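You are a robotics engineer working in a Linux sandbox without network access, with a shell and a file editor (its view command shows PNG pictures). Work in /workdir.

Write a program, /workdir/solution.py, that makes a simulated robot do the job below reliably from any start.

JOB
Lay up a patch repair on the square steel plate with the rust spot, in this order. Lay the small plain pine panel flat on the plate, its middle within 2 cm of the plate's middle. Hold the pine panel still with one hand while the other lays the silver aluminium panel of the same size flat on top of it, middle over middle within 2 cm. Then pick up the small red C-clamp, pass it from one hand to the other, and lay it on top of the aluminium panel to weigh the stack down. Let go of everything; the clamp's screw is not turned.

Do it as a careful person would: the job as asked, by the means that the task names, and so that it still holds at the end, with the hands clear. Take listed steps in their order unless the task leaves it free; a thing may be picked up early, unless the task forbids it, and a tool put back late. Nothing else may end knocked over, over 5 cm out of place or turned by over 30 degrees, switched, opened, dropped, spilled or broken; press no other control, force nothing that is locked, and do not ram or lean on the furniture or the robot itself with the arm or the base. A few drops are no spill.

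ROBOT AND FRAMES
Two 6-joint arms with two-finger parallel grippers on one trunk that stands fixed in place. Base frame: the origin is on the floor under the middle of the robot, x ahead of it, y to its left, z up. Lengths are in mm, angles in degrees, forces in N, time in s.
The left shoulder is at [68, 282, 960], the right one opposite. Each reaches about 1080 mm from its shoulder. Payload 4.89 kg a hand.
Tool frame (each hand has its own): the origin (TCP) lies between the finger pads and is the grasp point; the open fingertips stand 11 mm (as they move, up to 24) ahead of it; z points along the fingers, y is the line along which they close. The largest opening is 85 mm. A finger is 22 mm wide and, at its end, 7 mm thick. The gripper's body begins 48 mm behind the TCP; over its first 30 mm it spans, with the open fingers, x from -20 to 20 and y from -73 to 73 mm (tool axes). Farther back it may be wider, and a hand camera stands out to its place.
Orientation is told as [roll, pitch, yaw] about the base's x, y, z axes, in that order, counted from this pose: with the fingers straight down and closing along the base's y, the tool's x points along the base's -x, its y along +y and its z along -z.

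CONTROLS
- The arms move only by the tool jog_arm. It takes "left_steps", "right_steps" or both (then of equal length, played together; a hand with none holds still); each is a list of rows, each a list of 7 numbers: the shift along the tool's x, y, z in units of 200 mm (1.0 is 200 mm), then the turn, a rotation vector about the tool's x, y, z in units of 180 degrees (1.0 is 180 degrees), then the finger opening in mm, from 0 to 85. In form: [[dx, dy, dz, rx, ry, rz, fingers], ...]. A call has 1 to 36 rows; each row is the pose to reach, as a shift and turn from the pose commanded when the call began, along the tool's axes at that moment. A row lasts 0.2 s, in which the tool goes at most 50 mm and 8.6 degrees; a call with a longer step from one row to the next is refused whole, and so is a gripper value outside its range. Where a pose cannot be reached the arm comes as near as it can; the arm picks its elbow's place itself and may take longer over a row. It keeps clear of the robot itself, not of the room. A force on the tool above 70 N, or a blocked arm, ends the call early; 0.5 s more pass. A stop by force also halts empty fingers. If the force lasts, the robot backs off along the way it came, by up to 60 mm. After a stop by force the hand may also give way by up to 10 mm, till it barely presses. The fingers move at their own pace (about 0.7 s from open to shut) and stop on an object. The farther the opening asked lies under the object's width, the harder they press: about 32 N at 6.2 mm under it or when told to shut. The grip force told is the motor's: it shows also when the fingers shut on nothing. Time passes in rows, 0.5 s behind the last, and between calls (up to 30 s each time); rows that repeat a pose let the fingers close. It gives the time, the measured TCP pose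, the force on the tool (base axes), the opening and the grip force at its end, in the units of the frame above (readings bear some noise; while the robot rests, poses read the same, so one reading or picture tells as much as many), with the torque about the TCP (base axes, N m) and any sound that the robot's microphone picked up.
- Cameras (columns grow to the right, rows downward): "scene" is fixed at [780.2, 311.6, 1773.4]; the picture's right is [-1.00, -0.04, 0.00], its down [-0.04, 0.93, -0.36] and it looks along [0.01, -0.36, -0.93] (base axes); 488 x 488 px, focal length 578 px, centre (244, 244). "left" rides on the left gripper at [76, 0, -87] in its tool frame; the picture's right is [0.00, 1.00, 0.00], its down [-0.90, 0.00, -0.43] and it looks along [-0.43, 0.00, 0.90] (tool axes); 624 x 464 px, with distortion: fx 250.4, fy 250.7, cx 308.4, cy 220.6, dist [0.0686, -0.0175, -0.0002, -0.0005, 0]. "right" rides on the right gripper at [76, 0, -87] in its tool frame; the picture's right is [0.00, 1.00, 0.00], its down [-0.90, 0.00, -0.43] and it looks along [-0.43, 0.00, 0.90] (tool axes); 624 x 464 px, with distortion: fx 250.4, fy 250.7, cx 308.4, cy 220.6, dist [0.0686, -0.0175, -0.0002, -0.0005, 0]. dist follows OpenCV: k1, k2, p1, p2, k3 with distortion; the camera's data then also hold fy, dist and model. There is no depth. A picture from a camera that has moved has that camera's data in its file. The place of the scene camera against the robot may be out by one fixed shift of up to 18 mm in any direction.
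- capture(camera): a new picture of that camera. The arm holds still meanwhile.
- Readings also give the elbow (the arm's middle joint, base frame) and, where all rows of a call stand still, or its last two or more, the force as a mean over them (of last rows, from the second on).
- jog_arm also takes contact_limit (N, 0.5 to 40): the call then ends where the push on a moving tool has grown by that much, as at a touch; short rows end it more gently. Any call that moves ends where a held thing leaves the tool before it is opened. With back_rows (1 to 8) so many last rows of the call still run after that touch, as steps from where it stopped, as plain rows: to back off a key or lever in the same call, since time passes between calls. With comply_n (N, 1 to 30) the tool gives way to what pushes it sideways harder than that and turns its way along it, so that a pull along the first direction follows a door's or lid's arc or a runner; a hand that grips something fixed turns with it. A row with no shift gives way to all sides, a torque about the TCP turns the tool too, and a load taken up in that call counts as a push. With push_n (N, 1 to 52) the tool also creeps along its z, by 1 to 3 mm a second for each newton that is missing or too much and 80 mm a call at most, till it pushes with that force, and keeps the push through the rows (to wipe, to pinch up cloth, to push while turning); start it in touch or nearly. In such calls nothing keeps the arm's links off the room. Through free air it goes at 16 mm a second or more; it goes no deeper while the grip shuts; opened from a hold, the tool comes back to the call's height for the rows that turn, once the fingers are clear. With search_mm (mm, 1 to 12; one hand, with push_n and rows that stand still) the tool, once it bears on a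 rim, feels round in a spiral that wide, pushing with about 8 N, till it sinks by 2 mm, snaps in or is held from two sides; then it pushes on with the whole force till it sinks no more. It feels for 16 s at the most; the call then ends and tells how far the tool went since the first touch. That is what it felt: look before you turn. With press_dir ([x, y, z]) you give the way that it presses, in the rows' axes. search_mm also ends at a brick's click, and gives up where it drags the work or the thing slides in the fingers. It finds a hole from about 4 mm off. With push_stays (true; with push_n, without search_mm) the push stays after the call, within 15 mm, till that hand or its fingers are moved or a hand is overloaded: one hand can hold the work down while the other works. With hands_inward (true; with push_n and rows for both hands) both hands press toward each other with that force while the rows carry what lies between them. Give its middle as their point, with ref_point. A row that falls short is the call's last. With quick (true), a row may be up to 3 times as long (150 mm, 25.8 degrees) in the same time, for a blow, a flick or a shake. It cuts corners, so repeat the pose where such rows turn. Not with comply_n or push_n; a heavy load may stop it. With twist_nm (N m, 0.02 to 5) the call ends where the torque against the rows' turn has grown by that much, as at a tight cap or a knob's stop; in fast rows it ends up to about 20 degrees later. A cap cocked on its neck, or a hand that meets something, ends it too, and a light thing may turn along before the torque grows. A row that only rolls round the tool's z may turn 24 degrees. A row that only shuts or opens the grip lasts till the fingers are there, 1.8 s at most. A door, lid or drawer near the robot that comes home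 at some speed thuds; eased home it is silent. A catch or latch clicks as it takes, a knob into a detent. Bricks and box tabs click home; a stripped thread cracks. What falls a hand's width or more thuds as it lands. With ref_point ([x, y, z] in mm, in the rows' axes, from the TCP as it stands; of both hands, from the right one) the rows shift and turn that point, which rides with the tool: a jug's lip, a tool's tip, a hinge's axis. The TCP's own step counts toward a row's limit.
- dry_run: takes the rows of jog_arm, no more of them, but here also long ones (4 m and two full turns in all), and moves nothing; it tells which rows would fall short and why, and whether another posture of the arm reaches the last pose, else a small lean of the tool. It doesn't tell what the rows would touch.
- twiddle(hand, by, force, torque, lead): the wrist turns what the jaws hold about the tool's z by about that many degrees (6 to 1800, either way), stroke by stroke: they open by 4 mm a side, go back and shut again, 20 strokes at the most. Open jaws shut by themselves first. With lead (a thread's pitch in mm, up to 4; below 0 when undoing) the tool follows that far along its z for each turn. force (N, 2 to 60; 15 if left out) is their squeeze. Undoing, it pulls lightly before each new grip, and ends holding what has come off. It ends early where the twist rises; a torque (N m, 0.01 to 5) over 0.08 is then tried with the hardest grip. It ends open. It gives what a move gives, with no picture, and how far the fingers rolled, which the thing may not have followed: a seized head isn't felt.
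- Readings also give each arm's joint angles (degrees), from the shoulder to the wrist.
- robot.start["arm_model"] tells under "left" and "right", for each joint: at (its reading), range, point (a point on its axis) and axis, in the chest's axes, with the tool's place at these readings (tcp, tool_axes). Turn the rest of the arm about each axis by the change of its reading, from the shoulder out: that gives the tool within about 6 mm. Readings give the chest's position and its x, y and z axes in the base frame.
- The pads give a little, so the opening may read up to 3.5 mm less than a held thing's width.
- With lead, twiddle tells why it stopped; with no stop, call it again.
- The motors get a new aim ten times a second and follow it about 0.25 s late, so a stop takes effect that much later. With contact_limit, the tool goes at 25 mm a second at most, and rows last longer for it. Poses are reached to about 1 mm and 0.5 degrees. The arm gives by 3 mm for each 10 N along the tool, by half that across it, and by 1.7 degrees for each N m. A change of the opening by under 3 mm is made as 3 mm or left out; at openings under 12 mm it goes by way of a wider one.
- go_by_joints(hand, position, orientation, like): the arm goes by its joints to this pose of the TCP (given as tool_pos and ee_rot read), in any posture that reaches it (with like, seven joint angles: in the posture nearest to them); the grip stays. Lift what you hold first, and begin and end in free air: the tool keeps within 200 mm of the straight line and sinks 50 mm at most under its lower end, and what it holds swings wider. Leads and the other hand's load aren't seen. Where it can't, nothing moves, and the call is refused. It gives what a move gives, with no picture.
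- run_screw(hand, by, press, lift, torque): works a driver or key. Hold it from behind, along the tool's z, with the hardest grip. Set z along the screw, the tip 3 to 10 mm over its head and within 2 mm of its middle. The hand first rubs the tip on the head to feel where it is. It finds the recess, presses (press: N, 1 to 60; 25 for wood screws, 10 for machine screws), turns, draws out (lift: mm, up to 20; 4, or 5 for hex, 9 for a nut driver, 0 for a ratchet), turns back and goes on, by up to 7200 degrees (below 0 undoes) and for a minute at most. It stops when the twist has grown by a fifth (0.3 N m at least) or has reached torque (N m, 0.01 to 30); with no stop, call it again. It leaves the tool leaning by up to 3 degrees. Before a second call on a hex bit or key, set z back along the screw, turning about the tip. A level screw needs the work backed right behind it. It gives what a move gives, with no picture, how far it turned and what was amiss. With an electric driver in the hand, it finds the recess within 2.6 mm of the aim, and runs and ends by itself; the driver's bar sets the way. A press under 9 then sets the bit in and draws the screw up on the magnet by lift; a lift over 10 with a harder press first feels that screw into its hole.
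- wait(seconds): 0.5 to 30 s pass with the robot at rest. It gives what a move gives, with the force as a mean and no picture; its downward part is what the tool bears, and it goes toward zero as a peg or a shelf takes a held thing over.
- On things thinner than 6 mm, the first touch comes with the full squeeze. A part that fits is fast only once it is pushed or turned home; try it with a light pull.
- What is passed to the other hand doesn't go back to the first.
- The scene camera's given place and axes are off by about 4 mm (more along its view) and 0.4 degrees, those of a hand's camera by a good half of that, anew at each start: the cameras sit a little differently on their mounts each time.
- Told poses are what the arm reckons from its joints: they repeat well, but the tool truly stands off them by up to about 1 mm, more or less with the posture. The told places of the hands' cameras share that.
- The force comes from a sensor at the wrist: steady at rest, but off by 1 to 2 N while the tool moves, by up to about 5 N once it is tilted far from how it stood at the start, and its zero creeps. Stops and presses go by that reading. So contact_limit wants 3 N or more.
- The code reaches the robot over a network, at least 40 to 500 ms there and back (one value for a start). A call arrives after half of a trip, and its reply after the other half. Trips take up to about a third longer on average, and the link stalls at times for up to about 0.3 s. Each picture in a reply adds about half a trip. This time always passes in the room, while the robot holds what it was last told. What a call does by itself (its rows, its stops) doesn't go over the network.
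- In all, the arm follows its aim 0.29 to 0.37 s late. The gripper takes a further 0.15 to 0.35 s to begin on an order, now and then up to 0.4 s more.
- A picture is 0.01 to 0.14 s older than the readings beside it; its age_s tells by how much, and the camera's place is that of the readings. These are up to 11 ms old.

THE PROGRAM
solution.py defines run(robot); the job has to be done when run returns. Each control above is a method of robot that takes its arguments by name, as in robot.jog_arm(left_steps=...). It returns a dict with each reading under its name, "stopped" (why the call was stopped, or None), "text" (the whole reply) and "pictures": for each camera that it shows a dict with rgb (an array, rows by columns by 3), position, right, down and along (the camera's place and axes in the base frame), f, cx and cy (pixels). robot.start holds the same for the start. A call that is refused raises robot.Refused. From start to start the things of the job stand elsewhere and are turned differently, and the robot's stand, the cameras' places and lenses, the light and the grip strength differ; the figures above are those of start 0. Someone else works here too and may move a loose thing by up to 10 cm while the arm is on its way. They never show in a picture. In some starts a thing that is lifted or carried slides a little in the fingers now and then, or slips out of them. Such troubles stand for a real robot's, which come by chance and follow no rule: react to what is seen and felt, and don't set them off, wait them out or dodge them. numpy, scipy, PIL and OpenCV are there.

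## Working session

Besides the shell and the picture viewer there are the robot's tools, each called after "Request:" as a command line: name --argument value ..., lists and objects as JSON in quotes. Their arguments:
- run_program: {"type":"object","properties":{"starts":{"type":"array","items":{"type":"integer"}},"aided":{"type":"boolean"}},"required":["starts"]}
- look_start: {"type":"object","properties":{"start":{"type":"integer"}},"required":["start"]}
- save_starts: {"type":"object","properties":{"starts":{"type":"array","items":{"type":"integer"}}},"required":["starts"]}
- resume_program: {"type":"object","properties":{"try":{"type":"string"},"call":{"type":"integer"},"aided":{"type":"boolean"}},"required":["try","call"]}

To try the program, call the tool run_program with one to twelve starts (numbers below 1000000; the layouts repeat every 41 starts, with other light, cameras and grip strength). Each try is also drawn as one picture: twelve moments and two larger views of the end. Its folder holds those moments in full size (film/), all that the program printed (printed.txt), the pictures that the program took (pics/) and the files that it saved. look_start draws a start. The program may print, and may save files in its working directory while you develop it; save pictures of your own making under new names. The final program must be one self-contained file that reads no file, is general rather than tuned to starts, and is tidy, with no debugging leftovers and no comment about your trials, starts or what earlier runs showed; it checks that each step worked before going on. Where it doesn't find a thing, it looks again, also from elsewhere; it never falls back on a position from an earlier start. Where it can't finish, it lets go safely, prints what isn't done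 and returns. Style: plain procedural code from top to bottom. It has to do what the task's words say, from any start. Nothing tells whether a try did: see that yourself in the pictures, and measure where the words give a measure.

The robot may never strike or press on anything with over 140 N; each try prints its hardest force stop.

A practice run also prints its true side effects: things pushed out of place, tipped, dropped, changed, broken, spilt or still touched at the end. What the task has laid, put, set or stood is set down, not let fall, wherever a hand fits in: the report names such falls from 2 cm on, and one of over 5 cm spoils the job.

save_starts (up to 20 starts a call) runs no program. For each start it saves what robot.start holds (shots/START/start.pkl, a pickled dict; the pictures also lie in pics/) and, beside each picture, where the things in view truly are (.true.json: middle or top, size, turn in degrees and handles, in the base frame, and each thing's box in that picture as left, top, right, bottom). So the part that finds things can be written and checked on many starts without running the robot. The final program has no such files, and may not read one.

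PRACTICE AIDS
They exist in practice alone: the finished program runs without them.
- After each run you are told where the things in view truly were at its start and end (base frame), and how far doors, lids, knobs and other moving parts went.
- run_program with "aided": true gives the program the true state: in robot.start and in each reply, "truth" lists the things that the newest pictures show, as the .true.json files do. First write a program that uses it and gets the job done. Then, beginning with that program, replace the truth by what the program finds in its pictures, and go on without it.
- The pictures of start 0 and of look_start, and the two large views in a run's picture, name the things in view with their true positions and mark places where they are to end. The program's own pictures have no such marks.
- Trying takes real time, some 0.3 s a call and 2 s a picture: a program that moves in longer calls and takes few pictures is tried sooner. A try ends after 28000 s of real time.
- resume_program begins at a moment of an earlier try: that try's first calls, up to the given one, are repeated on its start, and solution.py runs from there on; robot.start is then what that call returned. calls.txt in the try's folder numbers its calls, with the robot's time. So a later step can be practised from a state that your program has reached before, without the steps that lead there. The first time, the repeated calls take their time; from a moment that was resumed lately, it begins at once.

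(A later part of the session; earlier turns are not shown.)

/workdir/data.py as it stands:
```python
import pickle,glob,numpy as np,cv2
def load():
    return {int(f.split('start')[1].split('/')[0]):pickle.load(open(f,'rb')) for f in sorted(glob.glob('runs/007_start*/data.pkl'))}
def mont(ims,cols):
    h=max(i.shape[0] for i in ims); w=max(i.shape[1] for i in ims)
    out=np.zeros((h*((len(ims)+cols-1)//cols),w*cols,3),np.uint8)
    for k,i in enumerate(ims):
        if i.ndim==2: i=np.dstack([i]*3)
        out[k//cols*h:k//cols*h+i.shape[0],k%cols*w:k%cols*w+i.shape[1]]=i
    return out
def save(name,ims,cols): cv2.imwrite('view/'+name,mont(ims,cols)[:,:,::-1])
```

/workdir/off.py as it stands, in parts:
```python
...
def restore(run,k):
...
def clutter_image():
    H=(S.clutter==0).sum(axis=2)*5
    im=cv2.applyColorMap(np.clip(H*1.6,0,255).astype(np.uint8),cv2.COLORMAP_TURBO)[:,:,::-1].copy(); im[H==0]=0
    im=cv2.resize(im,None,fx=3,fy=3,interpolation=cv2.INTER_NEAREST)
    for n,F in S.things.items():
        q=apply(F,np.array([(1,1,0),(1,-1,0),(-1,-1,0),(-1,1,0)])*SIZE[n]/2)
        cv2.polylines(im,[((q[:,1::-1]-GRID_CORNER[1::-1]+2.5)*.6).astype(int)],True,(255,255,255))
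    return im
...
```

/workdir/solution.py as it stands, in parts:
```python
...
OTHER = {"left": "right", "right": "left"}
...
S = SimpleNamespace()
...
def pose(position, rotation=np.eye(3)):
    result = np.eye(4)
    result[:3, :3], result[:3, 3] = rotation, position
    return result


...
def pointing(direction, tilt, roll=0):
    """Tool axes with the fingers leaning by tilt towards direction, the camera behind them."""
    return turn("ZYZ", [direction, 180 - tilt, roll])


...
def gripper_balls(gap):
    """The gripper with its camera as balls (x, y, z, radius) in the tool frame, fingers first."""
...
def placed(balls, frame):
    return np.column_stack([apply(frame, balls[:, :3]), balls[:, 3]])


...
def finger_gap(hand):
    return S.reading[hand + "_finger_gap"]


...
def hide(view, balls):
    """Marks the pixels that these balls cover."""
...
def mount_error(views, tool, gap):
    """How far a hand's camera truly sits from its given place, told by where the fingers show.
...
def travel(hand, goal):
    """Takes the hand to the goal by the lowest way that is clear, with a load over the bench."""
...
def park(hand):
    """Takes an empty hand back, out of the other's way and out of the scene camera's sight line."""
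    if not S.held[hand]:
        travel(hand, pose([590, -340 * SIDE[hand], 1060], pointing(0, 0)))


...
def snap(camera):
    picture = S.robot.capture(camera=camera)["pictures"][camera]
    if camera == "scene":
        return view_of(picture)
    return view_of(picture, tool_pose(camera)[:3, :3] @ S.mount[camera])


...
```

```bash
cd /workdir && cat dev_hooks.py off.py lg.sh showfit.py t_refit.py build.sh; ls; ls runs 2>/dev/null | tail -30
```

```text
# ---- dev hooks
import pickle, time, traceback
np.set_printoptions(precision=1, suppress=True, linewidth=170)
_N = {'hitch plate': PLATE, 'pine cleat': PINE, 'aluminium spacer': ALU, 'C-clamp': CLAMP}
_T, _LOG = {}, []
class _R:
    def __init__(s, r): s.r, s.start, s.Refused = r, r.start, r.Refused
    def __getattr__(s, k):
        def f(**a):
            out = getattr(s.r, k)(**a)
            if k == 'capture':
                _T.clear()
                for t in out.get('truth', []):
                    if t['name'] in _N: _T[_N[t['name']]] = t
                _LOG.append(dict(cam=a['camera'], pic=out['pictures'][a['camera']], truth=dict(_T), tools={h: tool_pose(h) for h in SIDE},
                                 gaps={h: finger_gap(h) for h in SIDE}, held=dict(S.held), things=dict(S.things), mount=dict(S.mount), laid=list(S.laid), calls=[]))
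            elif out.get('stopped') and ('contact_limit' not in a or 'as much as was asked' not in str(out['stopped'])): print('   STOP', round(out['t']), str(out['stopped'])[:150], out['left_finger_gap'], out['right_finger_gap'])
            if 'sound' in out.get('text', '').lower() or 'thud' in out.get('text', '').lower(): print('   SOUND', out['text'][-200:])
            return out
        return f
def _err(n, F):
    t = _T.get(n)
    if t is None: return ''
    p = {PLATE: 90, CLAMP: 360}.get(n, 180)
    return 'err %s yaw %.1f tilt %s/%.0f' % (F[:3, 3] - t['centre'], (azimuth(F[:3, 0]) - t['yaw'] + p / 2) % p - p / 2, t['tilt'], np.degrees(np.arccos(min(1, F[2, 2]))))
def _wrap(name, show):
    f = globals()[name]
    def g(*a, **k):
        t0 = time.process_time(); r = f(*a, **k); show(r, time.process_time() - t0, *a, **k); return r
    globals()[name] = g
def _desc(T): return '(az %d tilt %d at %s)' % (azimuth(T[:3, 2]) if T[2, 2] > -.999 else azimuth(-T[:3, 0]), np.degrees(np.arccos(-T[2, 2].clip(-1, 1))) * (-1 if T[2, 0] > .01 else 1), T[:3, 3].round())
def _fit(r, dt, view, name, guess, shift, spin, axes=(0, 1, 2)):
    if shift == 21: return
    _LOG[-1]['calls'].append((name, guess, shift, spin, axes))
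    print('  #%d %s %s %s fit %.2f sh %.2f moved %.1f/%.1f' % (len(_LOG) - 1, _LOG[-1]['cam'], 'SEAT' if shift == 14 else 'fit%d' % shift, name[:5], r[1], r[2], norm(r[0][:3, 3] - guess[:3, 3]), angle_between(r[0], guess)), _err(name, r[0]),
          ('| before %.2f %s' % (match(view, name, guess[None], 1)[0][0], _err(name, guess))) if shift == 14 else '')
_wrap('fit_pose', _fit)
_wrap('fit_askew', lambda r, dt, v, n, g: r[1] > match(v, n, g[None], .5)[0][0] + .04 and print('     askew fit %.2f' % r[1], _err(n, r[0])))
for _n in ('plan_pine', 'plan_clamp'): _wrap(_n, lambda r, dt, *a, _n=_n: print(_n, 'cost %.1f %.0fs' % (r[0], dt)))
_wrap('mount_error', lambda r, dt, *a: print('mount', r))
_wrap('come_in', lambda r, dt, h, tool, s: print('  in', h, _desc(tool), 'off', tool_pose(h)[:3, 3] - tool[:3, 3], 't', round(S.reading['t'])))
_wrap('close_on', lambda r, dt, h, n, g: print('  closed', h, n[:5], finger_gap(h), S.reading[h + '_grasp_force'], np.array(S.reading[h + '_force'])))
_wrap('press_on', lambda r, dt, f, hd: print('  pressed', tool_pose('left')[:3, 3] - (r @ hd)[:3, 3], np.array(S.reading['left_force'])))
_lg = let_go
def let_go(h, o):
    if S.held[h] and S.held[h][0] in S.things: print('  release', h, carried(h)[:3, 3] - S.things[S.held[h][0]][:3, 3], np.array(S.reading[h + '_force']), 'other', np.array(S.reading[OTHER[h] + '_force']))
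    _lg(h, o)
_run = run
def run(robot):
    try: _run(_R(robot))
    except Exception: print(traceback.format_exc()[-1500:])
    print('END t', round(S.reading['t']), 'cpu', round(time.process_time()), 'pics', len(_LOG))
    pickle.dump(dict(log=_LOG, clutter=np.argwhere(S.clutter == 0).astype(np.int16)), open('log.pkl', 'wb'))
import glob,pickle,sys,time
exec(''.join(open(f).read() for f in sorted(glob.glob('/workdir/src/*.py'))))
np.set_printoptions(precision=1,suppress=True,linewidth=170)
S.shoulder={h:np.array([60,-420*SIDE[h],960.]) for h in SIDE}
def desc(T): return '(az %d tilt %d at %s)' % (azimuth(T[:3, 2]) if T[2, 2] > -.999 else azimuth(-T[:3, 0]), np.degrees(np.arccos(-T[2, 2].clip(-1, 1))) * (-1 if T[2, 0] > .01 else 1), T[:3, 3].round())
_C={}
def restore(run,k):
    if run not in _C:
        _C.clear(); d=pickle.load(open(glob.glob(f'/workdir/runs/{run}*/log.pkl')[0] if not run.startswith('/') else run,'rb'))
        taken=np.zeros(GRID_SHAPE,bool); taken[tuple(d['clutter'].T)]=True
        _C[run]=d['log'],distance_transform_edt(~taken,5).astype(np.float32)
    log,S.clutter=_C[run]; e=log[k]
    S.things,S.held,S.mount,S.laid,S.aim=dict(e['things']),dict(e['held']),e['mount'],list(e['laid']),dict(e['tools'])
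    S.reading={}; S.opening=dict(e['gaps'])
    for h in SIDE:
        T=e['tools'][h]; S.reading.update({h+'_tool_pos':T[:3,3],h+'_ee_rot':Rotation.from_matrix(T[:3,:3]@np.diag([-1.,1,-1])).as_euler('xyz',degrees=True),h+'_finger_gap':e['gaps'][h]})
    c=e['cam']; return e,view_of(e['pic'],np.zeros(3) if c=='scene' else e['tools'][c][:3,:3]@S.mount[c])
def clutter_image():
    H=(S.clutter==0).sum(axis=2)*5
    im=cv2.applyColorMap(np.clip(H*1.6,0,255).astype(np.uint8),cv2.COLORMAP_TURBO)[:,:,::-1].copy(); im[H==0]=0
    im=cv2.resize(im,None,fx=3,fy=3,interpolation=cv2.INTER_NEAREST)
    for n,F in S.things.items():
        q=apply(F,np.array([(1,1,0),(1,-1,0),(-1,-1,0),(-1,1,0)])*SIZE[n]/2)
        cv2.polylines(im,[((q[:,1::-1]-GRID_CORNER[1::-1]+2.5)*.6).astype(int)],True,(255,255,255))
    return im
from data import save
#!/bin/bash
# lg.sh run from to : compact log
sed -n "${2:-1},${3:-999}p" /workdir/runs/$1*/printed.txt | sed -e 's/ tilt 0\/0//g; s/  */ /g; s/\[ /[/g; s/ \]/]/g; s/ sh 1.00//; s/the commanded pose is now the measured one//' | cut -c1-150
from off import *
def draw(run,k,names=None):
    e,v=restore(run,k); im=v.rgb.copy()
    for c in e['calls'][-1:]:
        mask(v,c[0],c[1][:3,3]); im[v.clear<.5]=im[v.clear<.5]//2+np.array([0,0,60],np.uint8)
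    for c in e['calls']:
        mask(v,c[0],c[1][:3,3]); F=fit_pose(v,*c)[0]
        for T,col in ((c[1],(255,255,0)),(F,(0,255,0))):
            for p in project(v,apply(T,outline(c[0],True)[:,0])): cv2.circle(im,[int(round(float(x))) for x in p],1,col,-1)
    cv2.putText(im,f'{run} #{k}',(5,15),0,.5,(255,255,255)); return im
if __name__=='__main__':
    ims=[draw(a.split(':')[0],int(k)) for a in sys.argv[1:] for k in a.split(':')[1].split(',')]
    save('a.png',ims,min(len(ims),3 if len(ims)>4 else 2))
from off import *
import collections
R=collections.defaultdict(list); rng=np.random.default_rng(0)
for run in sys.argv[1:]:
  for path in sorted(glob.glob(f'/workdir/runs/{run}*/log.pkl')):
    restore(path,0)
    for k in range(len(_C[path][0]) if False else len(__import__('off')._C[path][0])):
        e,v=restore(path,k)
        for n,g,sh,sp,ax in e['calls']:
            t=e['truth'].get(n)
            if t is None: continue
            p={PLATE:90,CLAMP:360}.get(n,180)
            mask(v,n,g[:3,3]); t0=time.time(); F,fit,share=fit_pose(v,n,g,sh,sp,ax); dt=time.time()-t0
            er=F[:3,3]-t['centre']; ey=(azimuth(F[:3,0])-t['yaw']+p/2)%p-p/2
            if norm(g[:3,3]-t['centre'])>sh+4: tag='MOVED'
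            else: tag='SEAT' if sh==14 else 'fit%d'%sh
            a=rng.uniform(0,360); bad=fit_pose(v,n,shifted(g,heading(a)*(sh+rng.uniform(8,50))),sh,sp,ax)
            cov=n in e['laid'][:-1] or (n==ALU and e['held']['right'] is None and 0)
            R[tag,n[:5]+('*' if cov else '')].append((fit,share,bad[1]*(norm(bad[0][:3,3]-F[:3,3])>6)*(bad[2]>.2),norm(er[:2]),abs(er[2]),abs(ey),abs(np.degrees(np.arccos(min(1,F[2,2])))-t['tilt']),dt))
            if tag!='MOVED' and (norm(er)>4.5 or fit<.47): print(path.split('/')[3],k,tag,n[:5],'fit %.2f sh %.2f'%(fit,share),er,round(ey,1))
np.set_printoptions(precision=2)
for k,a in sorted(R.items()):
    a=np.array(a); print(k,len(a),'fit',np.percentile(a[:,0],[0,50]),'share',a[:,1].min().round(2),'bad',np.percentile(a[:,2],[90,100]),'err mean',a[:,3:7].mean(0),'max',a[:,3:7].max(0))
#!/bin/bash
cd /workdir; cat src/*.py > solution.py; [ -n "$1" ] && cat dev_hooks.py >> solution.py
python3 -m pyflakes solution.py 2>/dev/null; python3 -c "import solution"; wc -l solution.py
build.sh
data.py
dev_collect.py
dev_hooks.py
dev_resume.py
ed.py
exp1.py
exp2.py
exp3.py
geo.py
lg.sh
lib0.py
mont.py
off.py
pics
pics.py
runs
shots
showfit.py
solution.py
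src
src_v1
start0
study.py
study2.py
study3.py
study4.py
summ.py
t1.py
t2.py
t3.py
t_cal.py
t_col.py
t_find.py
t_like.py
t_plan.py
t_refit.py
t_search.py
t_stereo.py
t_zoom.py
t_zoom2.py
t_zoom3.py
view
vw.py
004_start2
005_start7
006_start6
007_start0
007_start11
007_start12
007_start15
007_start22
007_start26
007_start3
007_start34
007_start38
007_start40
007_start5
007_start50
008_start1
009_start1
009_start5
010_start1
010_start5
011_start5
012_start5
013_start5
014_start1
014_start3
014_start5
```

```bash
cd /workdir && ls runs/014_start1 runs/014_start1/film; ./lg.sh 014_start1 1 120
```

```text
runs/014_start1:
calls.txt
film
film.png
log.pkl
pics
printed.txt
solution.py

runs/014_start1/film:
00_0s.png
01_20s.png
02_54s.png
03_79s.png
04_105s.png
05_137s.png
06_165s.png
07_212s.png
08_255s.png
09_330s.png
10_412s.png
11_502s.png
mount [-2.1 -2.6 1.1]
mount [-0.4 -2.5 3.9]
 #9 right fit24 steel fit 0.67 sh 0.95 moved 6.5/0.3 err [0.4 -1.9 0.] yaw 0.2 
 #10 left fit24 clamp fit 0.68 moved 5.3/0.3 err [-0.2 -0.6 0.] yaw -0.2 
 #11 right fit24 alumi fit 0.68 moved 11.0/0.6 err [0.9 -1.6 0.] yaw 0.1 
 #12 right fit24 pine fit 0.66 moved 8.6/1.0 err [0.1 -1.8 0.] yaw 0.2 
plan_pine cost 0.7 1s
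 #13 right fit12 pine fit 0.62 moved 0.5/0.0 err [0.4 -1.4 0.] yaw 0.2 
 in right (az -179 tilt -9 at [829. -147. 834.]) off [-0. 0.1 -0.] t 59
 #14 right fit6 pine fit 0.65 sh 0.96 moved 1.5/0.2 err [0.8 -1. -1.4] yaw 0.3 
 closed right pine 56.0 37.3 [-1.2 0.4 1.5]
 STOP 65 stopped in row 12 (right hand): the held thing left the tool;  85.1 46.4
 release right [0. 0. 78.6] [0.2 -0.2 -1.4] other [-0.5 0.5 0.]
Trying again: the pine panel slipped out of the right hand.
 #15 right fit24 steel fit 0.65 sh 0.93 moved 0.3/0.3 err [0.7 -1.8 0.] yaw 0.5 
 #16 left fit24 clamp fit 0.68 moved 0.4/0.3 err [-0.6 -0.8 0.] yaw -0.5 
 #17 right fit24 alumi fit 0.68 moved 0.3/0.3 err [0.7 -1.9 0.] yaw 0.4 
 #18 right fit24 pine fit 0.61 moved 11.2/4.5 err [1.1 -1.7 0.] yaw 0.6 
plan_pine cost 0.7 1s
 #19 right fit12 pine fit 0.65 moved 2.4/0.2 err [-1.3 -1.2 0.] yaw 0.4 
 in right (az 104 tilt -9 at [831. -21. 846.]) off [0.2 -0.7 0.3] t 99
 #20 right fit6 pine fit 0.67 sh 0.96 moved 1.6/0.2 err [-1.2 -1.3 -1.6] yaw 0.6 
 closed right pine 56.0 37.7 [0.2 0. -0.7]
 #21 right SEAT pine fit 0.35 sh 0.80 moved 2.6/2.3 err [0.7 -2.1 -3.5] yaw -0.1 tilt 0/2 | before 0.36 err [0.4 -0.5 -1.5] yaw -0.1
 #21 right fit12 steel fit 0.66 sh 0.68 moved 2.1/0.2 err [-1.4 -1.3 0.] yaw 0.3 
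 in right (az 101 tilt -10 at [830. -1. 854.]) off [0. -0.5 0.5] t 109
 release right [0.5 -0.5 0.1] [-0.3 -0.2 0.1] other [0. 0.1 0.]
 #22 right fit24 pine fit 0.60 moved 1.9/0.3 err [0.8 -1.8 0.] yaw 0.1 
 #23 right fit12 alumi fit 0.64 moved 0.9/0.0 err [0.1 -1.2 0.] yaw 0.4 
 in right (az 0 tilt 9 at [927. -264. 834.]) off [-0.2 0.2 -0.1] t 129
 #24 right fit6 alumi fit 0.69 sh 0.90 moved 1.4/0.0 err [0.8 -1. -1.1] yaw 0.4 
 closed right alumi 56.0 40.7 [0.6 -0.4 0.]
 #25 left fit12 pine fit 0.63 moved 0.8/0.2 err [0.3 -1.2 0.] yaw 0.3 
 in left (az -79 tilt 34 at [821. 52. 847.]) off [0.7 0.2 0.3] t 142
 #26 left fit6 pine fit 0.52 moved 1.8/0.0 err [0.5 -2.9 -0.2] yaw 0.3 
 closed left pine 56.0 37.4 [-0.6 -1.4 -0.4]
 #27 right SEAT alumi fit 0.64 sh 0.79 moved 1.9/0.4 err [-0.5 2.2 -1.7] yaw -0.0 | before 0.52 err [-0.2 0.3 -1.6] yaw -0.0
 in right (az 100 tilt 9 at [833. -16. 874.]) off [-0.3 -0.9 3.5] t 153
 release right [-0.2 -1. 11.5] [0.1 -0.1 -2.8] other [-0.8 -1.2 -0.8]
 #28 right fit24 alumi fit 0.58 moved 4.3/0.6 err [1.4 -1.2 0.] yaw 1.0 
plan_clamp cost 1.9 0s
 #29 left fit12 clamp fit 0.64 moved 1.3/0.8 err [0.3 -1.6 0.] yaw -1.3 
 in left (az -72 tilt 30 at [803. 271. 837.]) off [0.1 -0.5 -0.1] t 183
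 #30 left fit6 clamp fit 0.51 moved 1.3/1.9 err [-0.1 -0.8 1.] yaw 0.6 
 closed left clamp 40.3 37.2 [-0.7 -1.4 -0.6]
 #31 left SEAT clamp fit 0.49 sh 0.89 moved 5.4/3.9 err [1.5 -3.3 -0.7] yaw -0.1 tilt 4/4 | before 0.16 err [0.3 -1.3 4.2] yaw -0.1 tilt 4/0
 #32 right fit12 clamp fit 0.68 sh 0.89 moved 6.0/0.9 err [-1.4 1.5 -0.3] yaw -1.0 tilt 4/4 
 in right (az 118 tilt 34 at [829. -275. 896.]) off [0.1 0.4 -0.2] t 202
 #33 right fit6 clamp fit 0.57 sh 0.86 moved 2.4/1.5 err [1.9 1.6 0.5] yaw -2.5 tilt 4/4 
 closed right clamp 40.6 40.4 [-0.5 -1. -1.5]
 #34 right SEAT clamp fit 0.50 sh 0.89 moved 0.5/0.2 err [2. 0.8 0.1] yaw -1.1 tilt 1/1 | before 0.51 err [1.9 1.3 0.1] yaw -1.1 tilt 1/0
 #34 right fit12 alumi fit 0.57 moved 2.5/0.4 err [1. 1.3 0.] yaw 0.6 
 in right (az 100 tilt 29 at [842. -53. 897.]) off [0.4 0.4 -0.3] t 220
 release right [0.2 0.5 -0.1] [0.5 -0.7 0.6] other [0.1 0.6 -0.2]
 #35 right fit24 steel fit 0.63 sh 0.76 moved 1.6/0.0 err [0.1 -1.7 0.] yaw 0.3 
 #36 right fit24 clamp fit 0.61 moved 3.9/1.6 err [0.1 -1.8 0.] yaw 1.2 
 #37 right fit24 alumi fit 0.25 sh 0.23 moved 10.9/1.3 err [-9.6 3.5 0.] yaw 1.9 
 askew fit 0.30 err [-17.2 4.7 33.5] yaw 6.8 tilt 0/21
 #38 right fit24 alumi fit 0.55 sh 0.66 moved 4.5/0.3 err [-4.4 58.2 -20.] yaw 48.2 
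 #39 right fit24 pine fit 0.28 sh 0.32 moved 13.8/14.1 err [-10.3 -11.2 0.] yaw -12.8 
 askew fit 0.45 err [0.2 -0.2 -8.3] yaw 0.5 tilt 0/15
 #40 right fit24 pine fit 0.31 moved 13.9/14.5 err [201.8 -176.5 -12.] yaw -89.9 
 askew fit 0.37 err [196.6 -171.5 8.] yaw 82.2 tilt 0/44
 #42 right fit24 pine fit 0.30 moved 12.4/3.2 err [-82.3 -7.2 -12.] yaw 84.2 
 #43 right fit24 pine fit 0.29 moved 21.9/6.4 err [182.5 -180.5 -12.] yaw -2.3 
 askew fit 0.44 err [213.5 -179.3 -61.] yaw -15.8 tilt 0/14
 #44 right fit24 pine fit 0.14 moved 24.8/8.0 err [119.2 -24.8 -12.] yaw 89.0 
 #45 right fit24 pine fit 0.30 moved 21.7/0.3 err [183.2 -189.3 -12.] yaw -7.8 
 askew fit 0.41 err [201.5 -179.6 -39.8] yaw -21.6 tilt 0/21
 #46 right fit24 pine fit 0.21 moved 26.1/0.3 err [-95.6 -230.6 -12.] yaw 81.3 
 #47 right fit24 pine fit 0.37 moved 24.5/1.0 err [367.7 -388.6 -12.] yaw -6.0 
 askew fit 0.43 err [351.5 -386. 3.1] yaw 0.9 tilt 0/22
 #48 right fit24 pine fit 0.19 moved 20.7/1.3 err [126.2 -201.5 -12.] yaw 79.7 
 askew fit 0.49 err [149.8 -185.6 7.3] yaw 85.7 tilt 0/47
 #49 left fit24 pine fit 0.26 moved 26.1/2.6 err [-83.5 240.9 -12.] yaw 78.4 
 #50 left fit24 pine fit 0.42 sh 0.38 moved 14.9/1.9 err [-6. -1.9 0.] yaw 0.3 
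 askew fit 0.49 err [-1.3 -0.3 -1.9] yaw 0.8 tilt 0/22
The aluminium panel doesn't lie well on the pine panel.
Trying again: both hands can't get at the pine panel as it lies.
 #51 left fit24 steel fit 0.59 sh 0.46 moved 1.8/0.3 err [-0.3 0. 0.] yaw -0.0 
 #52 left fit24 clamp fit 0.62 moved 2.0/0.3 err [-1.3 -0.3 0.] yaw 1.5 
 askew fit 0.67 err [-4.7 -2. 8.4] yaw 3.8 tilt 0/14
 #53 left fit24 alumi fit 0.55 sh 0.67 moved 1.8/0.3 err [-5.1 59.9 -20.] yaw 47.9 
 #54 left fit24 pine fit 0.38 sh 0.39 moved 1.3/1.3 err [-7.2 -1.3 0.] yaw 1.6 
 askew fit 0.44 err [-0.1 1.1 -8.] yaw -2.6 tilt 0/16
 #55 right fit24 pine fit 0.27 moved 2.6/1.0 err [182.9 -159.6 -12.] yaw -5.5 
 askew fit 0.37 err [202.5 -162.2 -38.6] yaw -15.4 tilt 0/9
 #57 right fit24 pine fit 0.30 moved 13.1/4.2 err [-82.9 -7.6 -12.] yaw 85.2 
 #58 right fit24 pine fit 0.27 moved 25.7/11.2 err [182.8 -186. -12.] yaw -18.8 
 askew fit 0.41 err [208.6 -179.1 -54.3] yaw -16.6 tilt 0/17
 #59 right fit24 pine fit 0.16 moved 14.3/19.0 err [124.8 -15.6 -12.] yaw 62.0 
 #60 right fit24 pine fit 0.28 moved 4.5/1.3 err [182.3 -159.2 -12.] yaw -7.2 
 askew fit 0.43 err [202.6 -176.2 -39.] yaw -6.7 tilt 0/5
 #61 right fit24 pine fit 0.20 moved 26.5/0.0 err [-95.4 -232.3 -12.] yaw 81.0 
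 #62 right fit24 pine fit 0.20 moved 21.3/1.9 err [127. -200.8 -12.] yaw 82.9 
 askew fit 0.48 err [139. -196.1 27.4] yaw 88.2 tilt 0/53
 #63 left fit24 pine fit 0.25 moved 26.4/3.2 err [-83.4 241.3 -12.] yaw 84.2 
 #64 right fit24 pine fit 0.27 moved 33.8/1.3 err [183. -162.4 -12.] yaw 84.5 
 askew fit 0.38 err [171. -171.2 2.8] yaw 77.6 tilt 0/14
 #65 left fit24 pine fit 0.26 moved 22.0/5.5 err [108.3 225.5 -12.] yaw 75.5 
 askew fit 0.40 err [96.2 228.8 -13.9] yaw -86.9 tilt 0/54
 #66 right fit24 pine fit 0.24 moved 34.7/6.1 err [227.1 -144. -12.] yaw 88.8 
 #67 right fit24 pine fit 0.19 moved 26.3/0.6 err [-82.1 -465.8 -12.] yaw 80.4 
 #68 right fit24 pine fit 0.26 moved 26.5/3.5 err [135.6 -467.7 -12.] yaw 77.5 
 askew fit 0.37 err [134.4 -471.7 21.9] yaw 70.1 tilt 0/19
 #69 right fit24 pine fit 0.33 moved 32.6/3.9 err [310.8 -494.3 -12.] yaw -35.1 
Trying again: the pine panel is not to be found.
 #70 right fit24 steel fit 0.59 sh 0.48 moved 1.8/0.3 err [0.4 -1.7 0.] yaw 0.3 
 #71 right fit24 clamp fit 0.61 moved 2.0/0.0 err [-0.3 -2.1 0.] yaw 1.5 
 #72 right fit24 alumi fit 0.54 sh 0.67 moved 1.7/0.0 err [-4.3 58.3 -20.] yaw 47.9 
 #73 right fit24 pine fit 0.39 sh 0.32 moved 1.4/0.0 err [-4.9 -2.8 0.] yaw 0.3 
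 askew fit 0.46 err [3.2 0.9 -14.6] yaw -0.1 tilt 0/20
plan_pine cost 31.0 1s
 #74 right fit12 pine fit 0.54 sh 0.29 moved 3.3/0.4 err [-1.8 -1.8 0.] yaw 0.7 
 in right (az -80 tilt 0 at [833. -24. 844.]) off [-0.2 0.4 -0.] t 465
 #75 right fit6 pine fit 0.53 sh 0.31 moved 1.6/0.2 err [-2. -1.9 -1.6] yaw 0.9 
 closed right pine 56.0 38.2 [1.5 0.4 1.3]
 #76 right SEAT pine fit 0.33 sh 0.80 moved 2.3/15.2 err [-0.2 -2.1 0.6] yaw 0.3 tilt 4/15 | before 0.27 err [-0.4 -1.1 2.6] yaw 0.2 tilt 4/0
 #76 right fit12 steel fit 0.55 sh 0.46 moved 2.5/0.2 err [-1.8 -0.4 0.] yaw 0.1 
 in right (az -80 tilt 0 at [824. -21. 852.]) off [0.5 0.6 -0.8] t 474
```

```bash
cd /workdir && OMP_NUM_THREADS=1 python3 showfit.py 014_start1:27,28,34,35,36,37; cat runs/014_start1/calls.txt | sed -n 60,90p | cut -c1-200
```

```text
60 105.3 s jog_arm
61 109.2 s jog_arm
62 112.3 s jog_arm
63 113.8 s jog_arm
64 116.8 s jog_arm
65 120.0 s jog_arm
66 120.1 s capture
67 123.7 s jog_arm
68 123.8 s capture
69 124.8 s jog_arm
70 128.7 s jog_arm
71 128.7 s capture
72 130.4 s jog_arm
73 132.1 s jog_arm
74 133.9 s jog_arm
75 137.3 s jog_arm
76 137.3 s capture
77 138.3 s jog_arm
78 142.3 s jog_arm
79 142.3 s capture
80 144.0 s jog_arm
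81 147.7 s jog_arm
82 147.8 s capture
83 148.8 s jog_arm
84 153.1 s jog_arm
85 154.4 s jog_arm
86 155.9 s jog_arm
87 158.0 s jog_arm
88 161.8 s jog_arm
89 163.1 s jog_arm
90 165.2 s jog_arm
```

View /workdir/view/a.png

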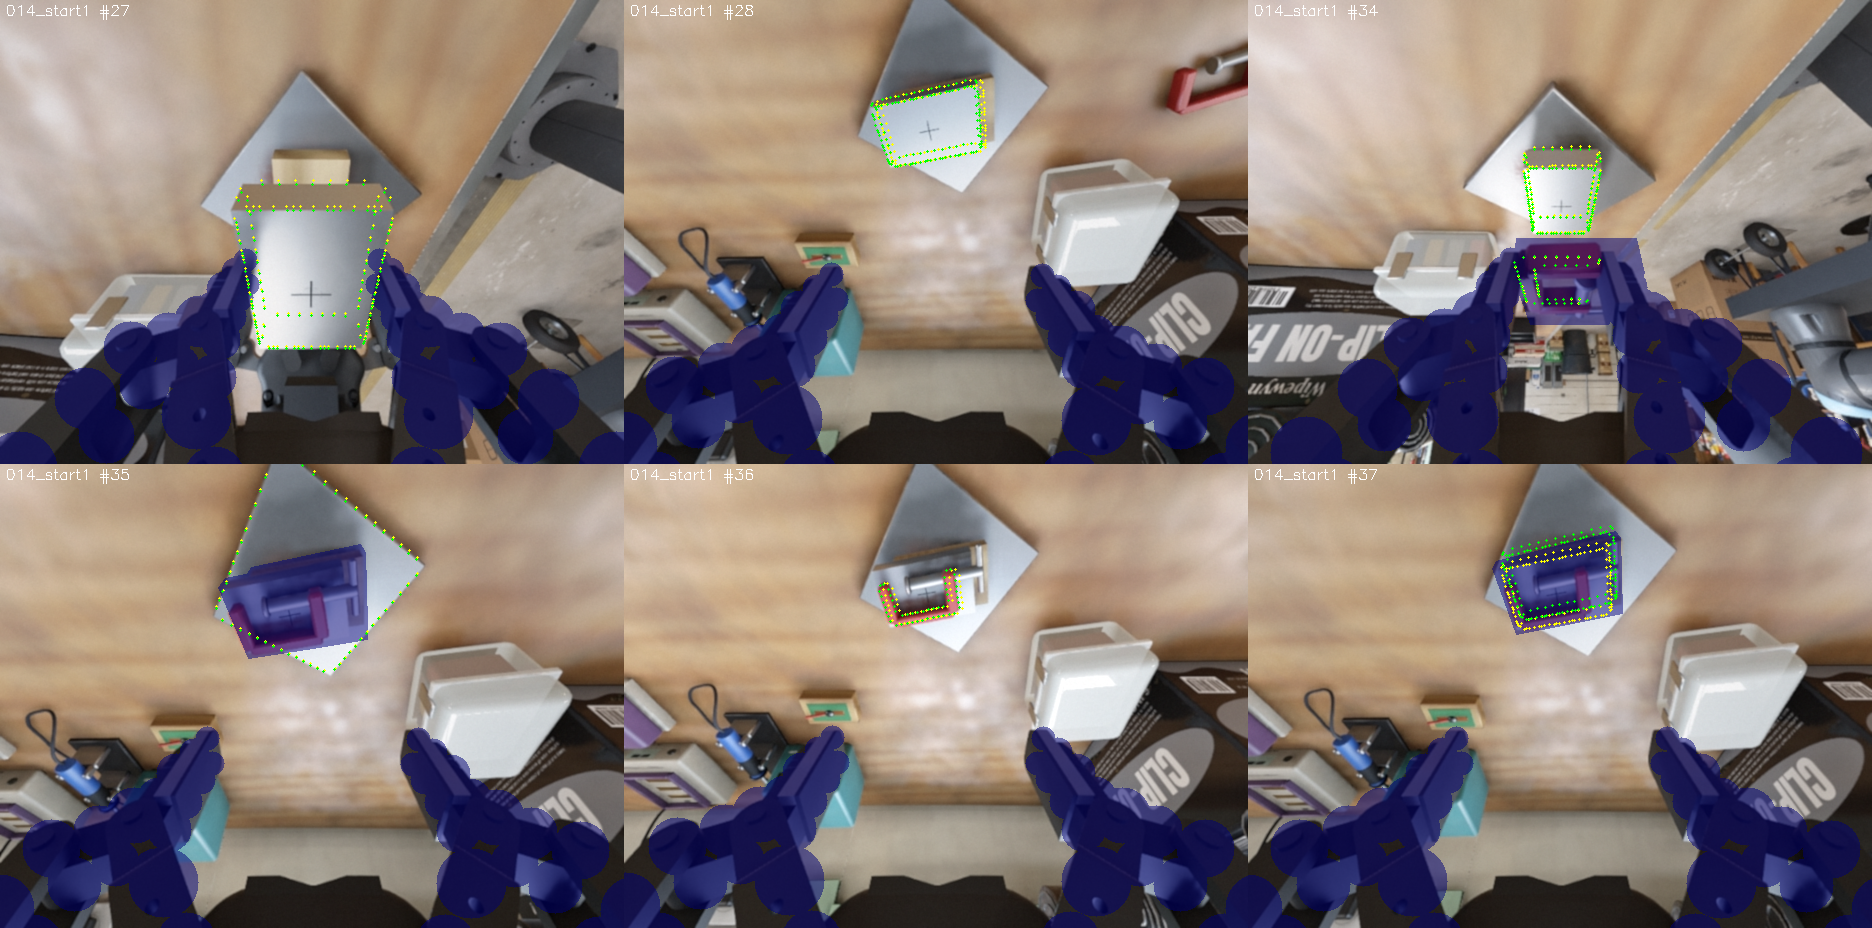

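```bash
cd /workdir && cat > t4.py <<'E'
import json,glob,numpy as np
for s in (0,1,3,5,7,22):
    seen={}
    for f in glob.glob(f'shots/{s}/pics/*.true.json'):
        d=json.load(open(f))
        d=d if isinstance(d,list) else d.get('things',d)
        for t in d: seen[(t['name'],tuple(np.round(t['centre'])))]=t
    print('start',s)
    for (n,c),t in seen.items():
        if t['centre'][2]+t['size'][2]/2>900 or s==0: print('  ',n,[int(x) for x in c],t['size'],t.get('yaw'),t.get('tilt'))
E
python3 t4.py; cat > t5.py <<'E'
import glob,pickle,numpy as np
for p in sorted(glob.glob('runs/*/log.pkl')):
    log=pickle.load(open(p,'rb'))['log']; last={}
    for k,e in enumerate(log):
        held=[h[0] for h in e['held'].values() if h]
        for n,t in e['truth'].items():
            c=np.array(t['centre'])
            if n in last and n in e['things'] and n not in held and np.linalg.norm(c-last[n][0])>15 and abs(c[2]-last[n][0][2])<2 and np.linalg.norm(e['things'][n][:3,3]-last[n][0])<8:
                print(p.split('/')[1],k,n,last[n][0].round(),'->',c.round(),'yaw',last[n][1],t['yaw'])
            last[n]=c,t['yaw']
E
python3 t5.py
```

```text
start 0
   pine cleat [790, -144, 820] [90.0, 56.0, 20.0] 0.0 0
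   hitch plate [833, -11, 816] [140.0, 140.0, 12.0] 166.0 0
   aluminium spacer [1055, -77, 820] [90.0, 56.0, 20.0] 0.0 0
   C-clamp [802, 182, 818] [56.0, 95.0, 16.0] 62.0 0
   pipe coupling [875, 380, 832] [44.0, 26.0, 30.0] -107.0 90
   screw assortment box [1005, 174, 855] [130.0, 103.0, 90.0] 8.0 0
   shade cloth roll [985, 630, 1023] [46.0, 740.0, 46.0] 5.0 0
start 1
start 3
start 5
start 7
start 22
010_start1 20 pine panel [ 826. -145.  820.] -> [ 755. -117.  820.] yaw 1.0 -3.0
```

View /workdir/runs/014_start3/film.png

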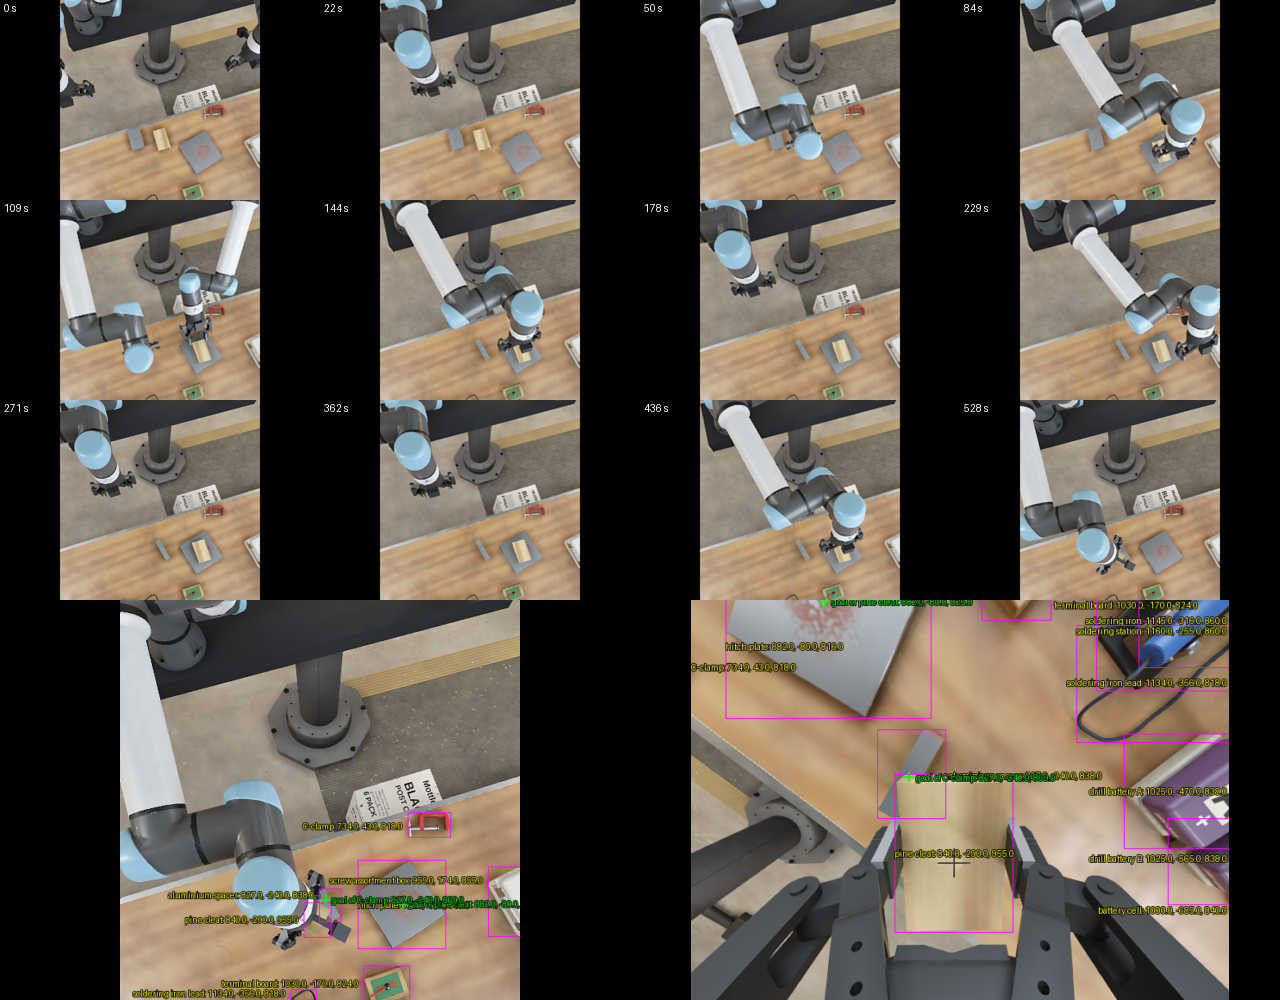

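```bash
cd /workdir && cat > t6.py <<'E'
from off import *
ims=[]
for run in ('014_start3','014_start5'):
    for k in (1,2,3):
        e,v=restore(run,k); ims.append(v.rgb.copy())
    restore(run,12); ims[-3]=cv2.resize(clutter_image(),(624,312)); ims[-3]=np.vstack([ims[-3],np.zeros((152,624,3),np.uint8)])
save('a.png',ims,3)
E
OMP_NUM_THREADS=1 python3 t6.py; cat > t4.py <<'E'
import json,glob,numpy as np,collections
R=collections.defaultdict(set)
for s in range(60):
    for f in glob.glob(f'shots/{s}/pics/*.true.json'):
        d=json.load(open(f))
        d=d if isinstance(d,list) else d.get('things',d)
        for t in d:
            if t['name'] not in ('pine cleat','hitch plate','aluminium spacer','C-clamp'): R[t['name']].add((*[int(x) for x in t['centre']],*t['size'],t['yaw'],t['tilt']))
for n,v in R.items():
    a=np.array(sorted(v)); print(n,len(a),a.min(0),a.max(0)[[0,1,2,6,7]])
E
python3 t4.py
```

```text
Traceback (most recent call last):
  File "/workdir/t4.py", line 8, in <module>
    if t['name'] not in ('pine cleat','hitch plate','aluminium spacer','C-clamp'): R[t['name']].add((*[int(x) for x in t['centre']],*t['size'],t['yaw'],t['tilt']))
                                                                                                                                     ~^^^^^^^^
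KeyError: 'size'
```

View /workdir/view/a.png

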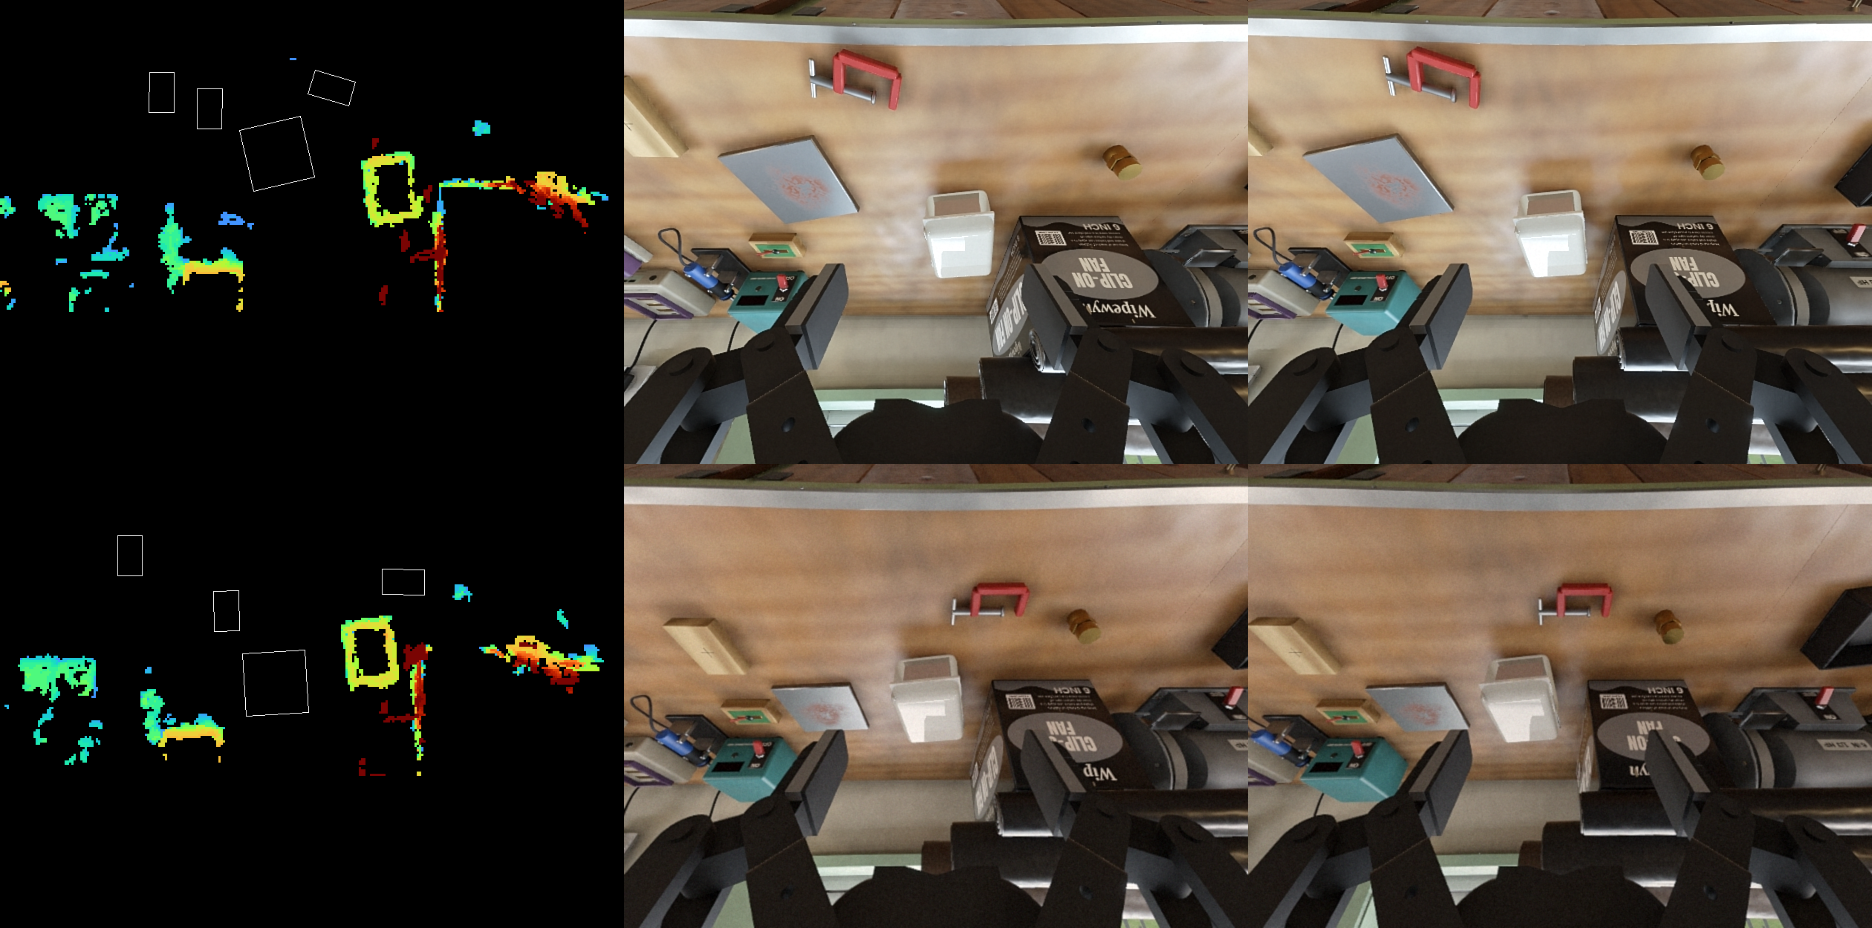

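```bash
cd /workdir && cat > t4.py <<'E'
import json,glob,numpy as np,collections,pickle
R=collections.defaultdict(set)
def add(d):
    for t in d:
        if t['name'] not in ('pine cleat','hitch plate','aluminium spacer','C-clamp') and 'size' in t: R[t['name']].add((*[int(x) for x in t['centre']],*[int(x) for x in t['size']],int(t['yaw']),int(t['tilt'])))
for s in range(60):
    for f in glob.glob(f'shots/{s}/pics/*.true.json'):
        d=json.load(open(f))
        add(d if isinstance(d,list) else d.get('things',d))
for n,v in R.items():
    a=np.array(sorted(v)); print(n,len(a),a.min(0),a.max(0)[[0,1,2,6,7]])
E
python3 t4.py; grep -n "roll\|STOP" runs/014_start3/printed.txt runs/014_start5/printed.txt | head; ls runs/014_start3/pics | head -5
```

```text
pipe coupling 8 [ 775  330  832   44   26   30 -107   90] [ 875  430  832 -107   90]
screw assortment box 8 [905 124 855 130 103  90   8   0] [1005  224  855    8    0]
shade cloth roll 5 [ 885  580 1023   46  740   46    5    0] [ 985  680 1023    5    0]
drill battery A 6 [ 975 -520  838   68  100   56  -90    0] [1025 -420  838  -90    0]
drill battery B 2 [ 975 -615  838   68  100   56  -90    0] [1025 -515  838  -90    0]
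terminal board 4 [ 980 -220  824   80   56   28  -90    0] [1030 -120  824  -90    0]
soldering iron 3 [1095 -366  860   27  205   27  -90    0] [1145 -316  860  -90    0]
battery cell 1 [ 950 -735  840   32   32   60  -90    0] [ 950 -735  840  -90    0]
quench tray 1 [775 735 832 100 180  45   8   0] [775 735 832   8   0]
box 2 [1090  320  905  170  380  190  -90    0] [1090  420  905  -90    0]
window film roll 1 [1010  680 1041   81  840   81    7    0] [1010  680 1041    7    0]
runs/014_start3/printed.txt:26:   STOP 115 stopped in row 13 (right hand): the held thing left the tool; the commanded pose is now the measured one 56.0 45.8
runs/014_start3/printed.txt:55:   STOP 243 stopped in row 18 (left hand): the force on the tool passed its limit at 71 N (the readings are from after the stop); the commanded pose is now the me 85.0 84.7
000_left.json
000_left.png
000_right.json
000_right.png
000_scene.json
```

```bash
cd /workdir
python3 - <<'E'
import re
s=open('dev_hooks.py').read()
s=s.replace("            if k == 'capture':","            if k != 'capture': _CALLS.append((k, len(_LOG), {x: y for x, y in a.items() if 'steps' not in x}, out.get('text')))\n            else: _CALLS.append((k, len(_LOG), a, ''))\n            if k == 'capture':",1)
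s=s.replace("_T, _LOG = {}, []","_T, _LOG, _CALLS = {}, [], []")
s=s.replace("pickle.dump(dict(log=_LOG,","pickle.dump(dict(log=_LOG, calls=_CALLS,")
s=s.replace("truth=dict(_T),","truth=dict(_T), all=out.get('truth', []),")
open('dev_hooks.py','w').write(s)
E
./build.sh dev; cat >> solution.py <<'E'
def survey():
    for hand, y in (("left", 130), ("right", -250)):
        park(OTHER[hand])
        tool = pose([666, 40 if hand == "left" else -200, 983], pointing(0, 0))
        travel(hand, tool)
        view = snap(hand)
        hide(view, placed(gripper_balls(85), tool))
        S.mount[hand] = mount_error([view], tool, finger_gap(hand))
        S.opening[hand] = 0
        for tilt, z in ((22, 1070), (36, 1085)):
            for shift in ((45, 0, 21.5), (0, 0, 0), (0, 50, 0)):
                travel(hand, pose([730, y, z], pointing(0, tilt)) @ pose(shift))
                snap(hand)
    raise RuntimeError('collected')
E
```

```text
1279 solution.py
```

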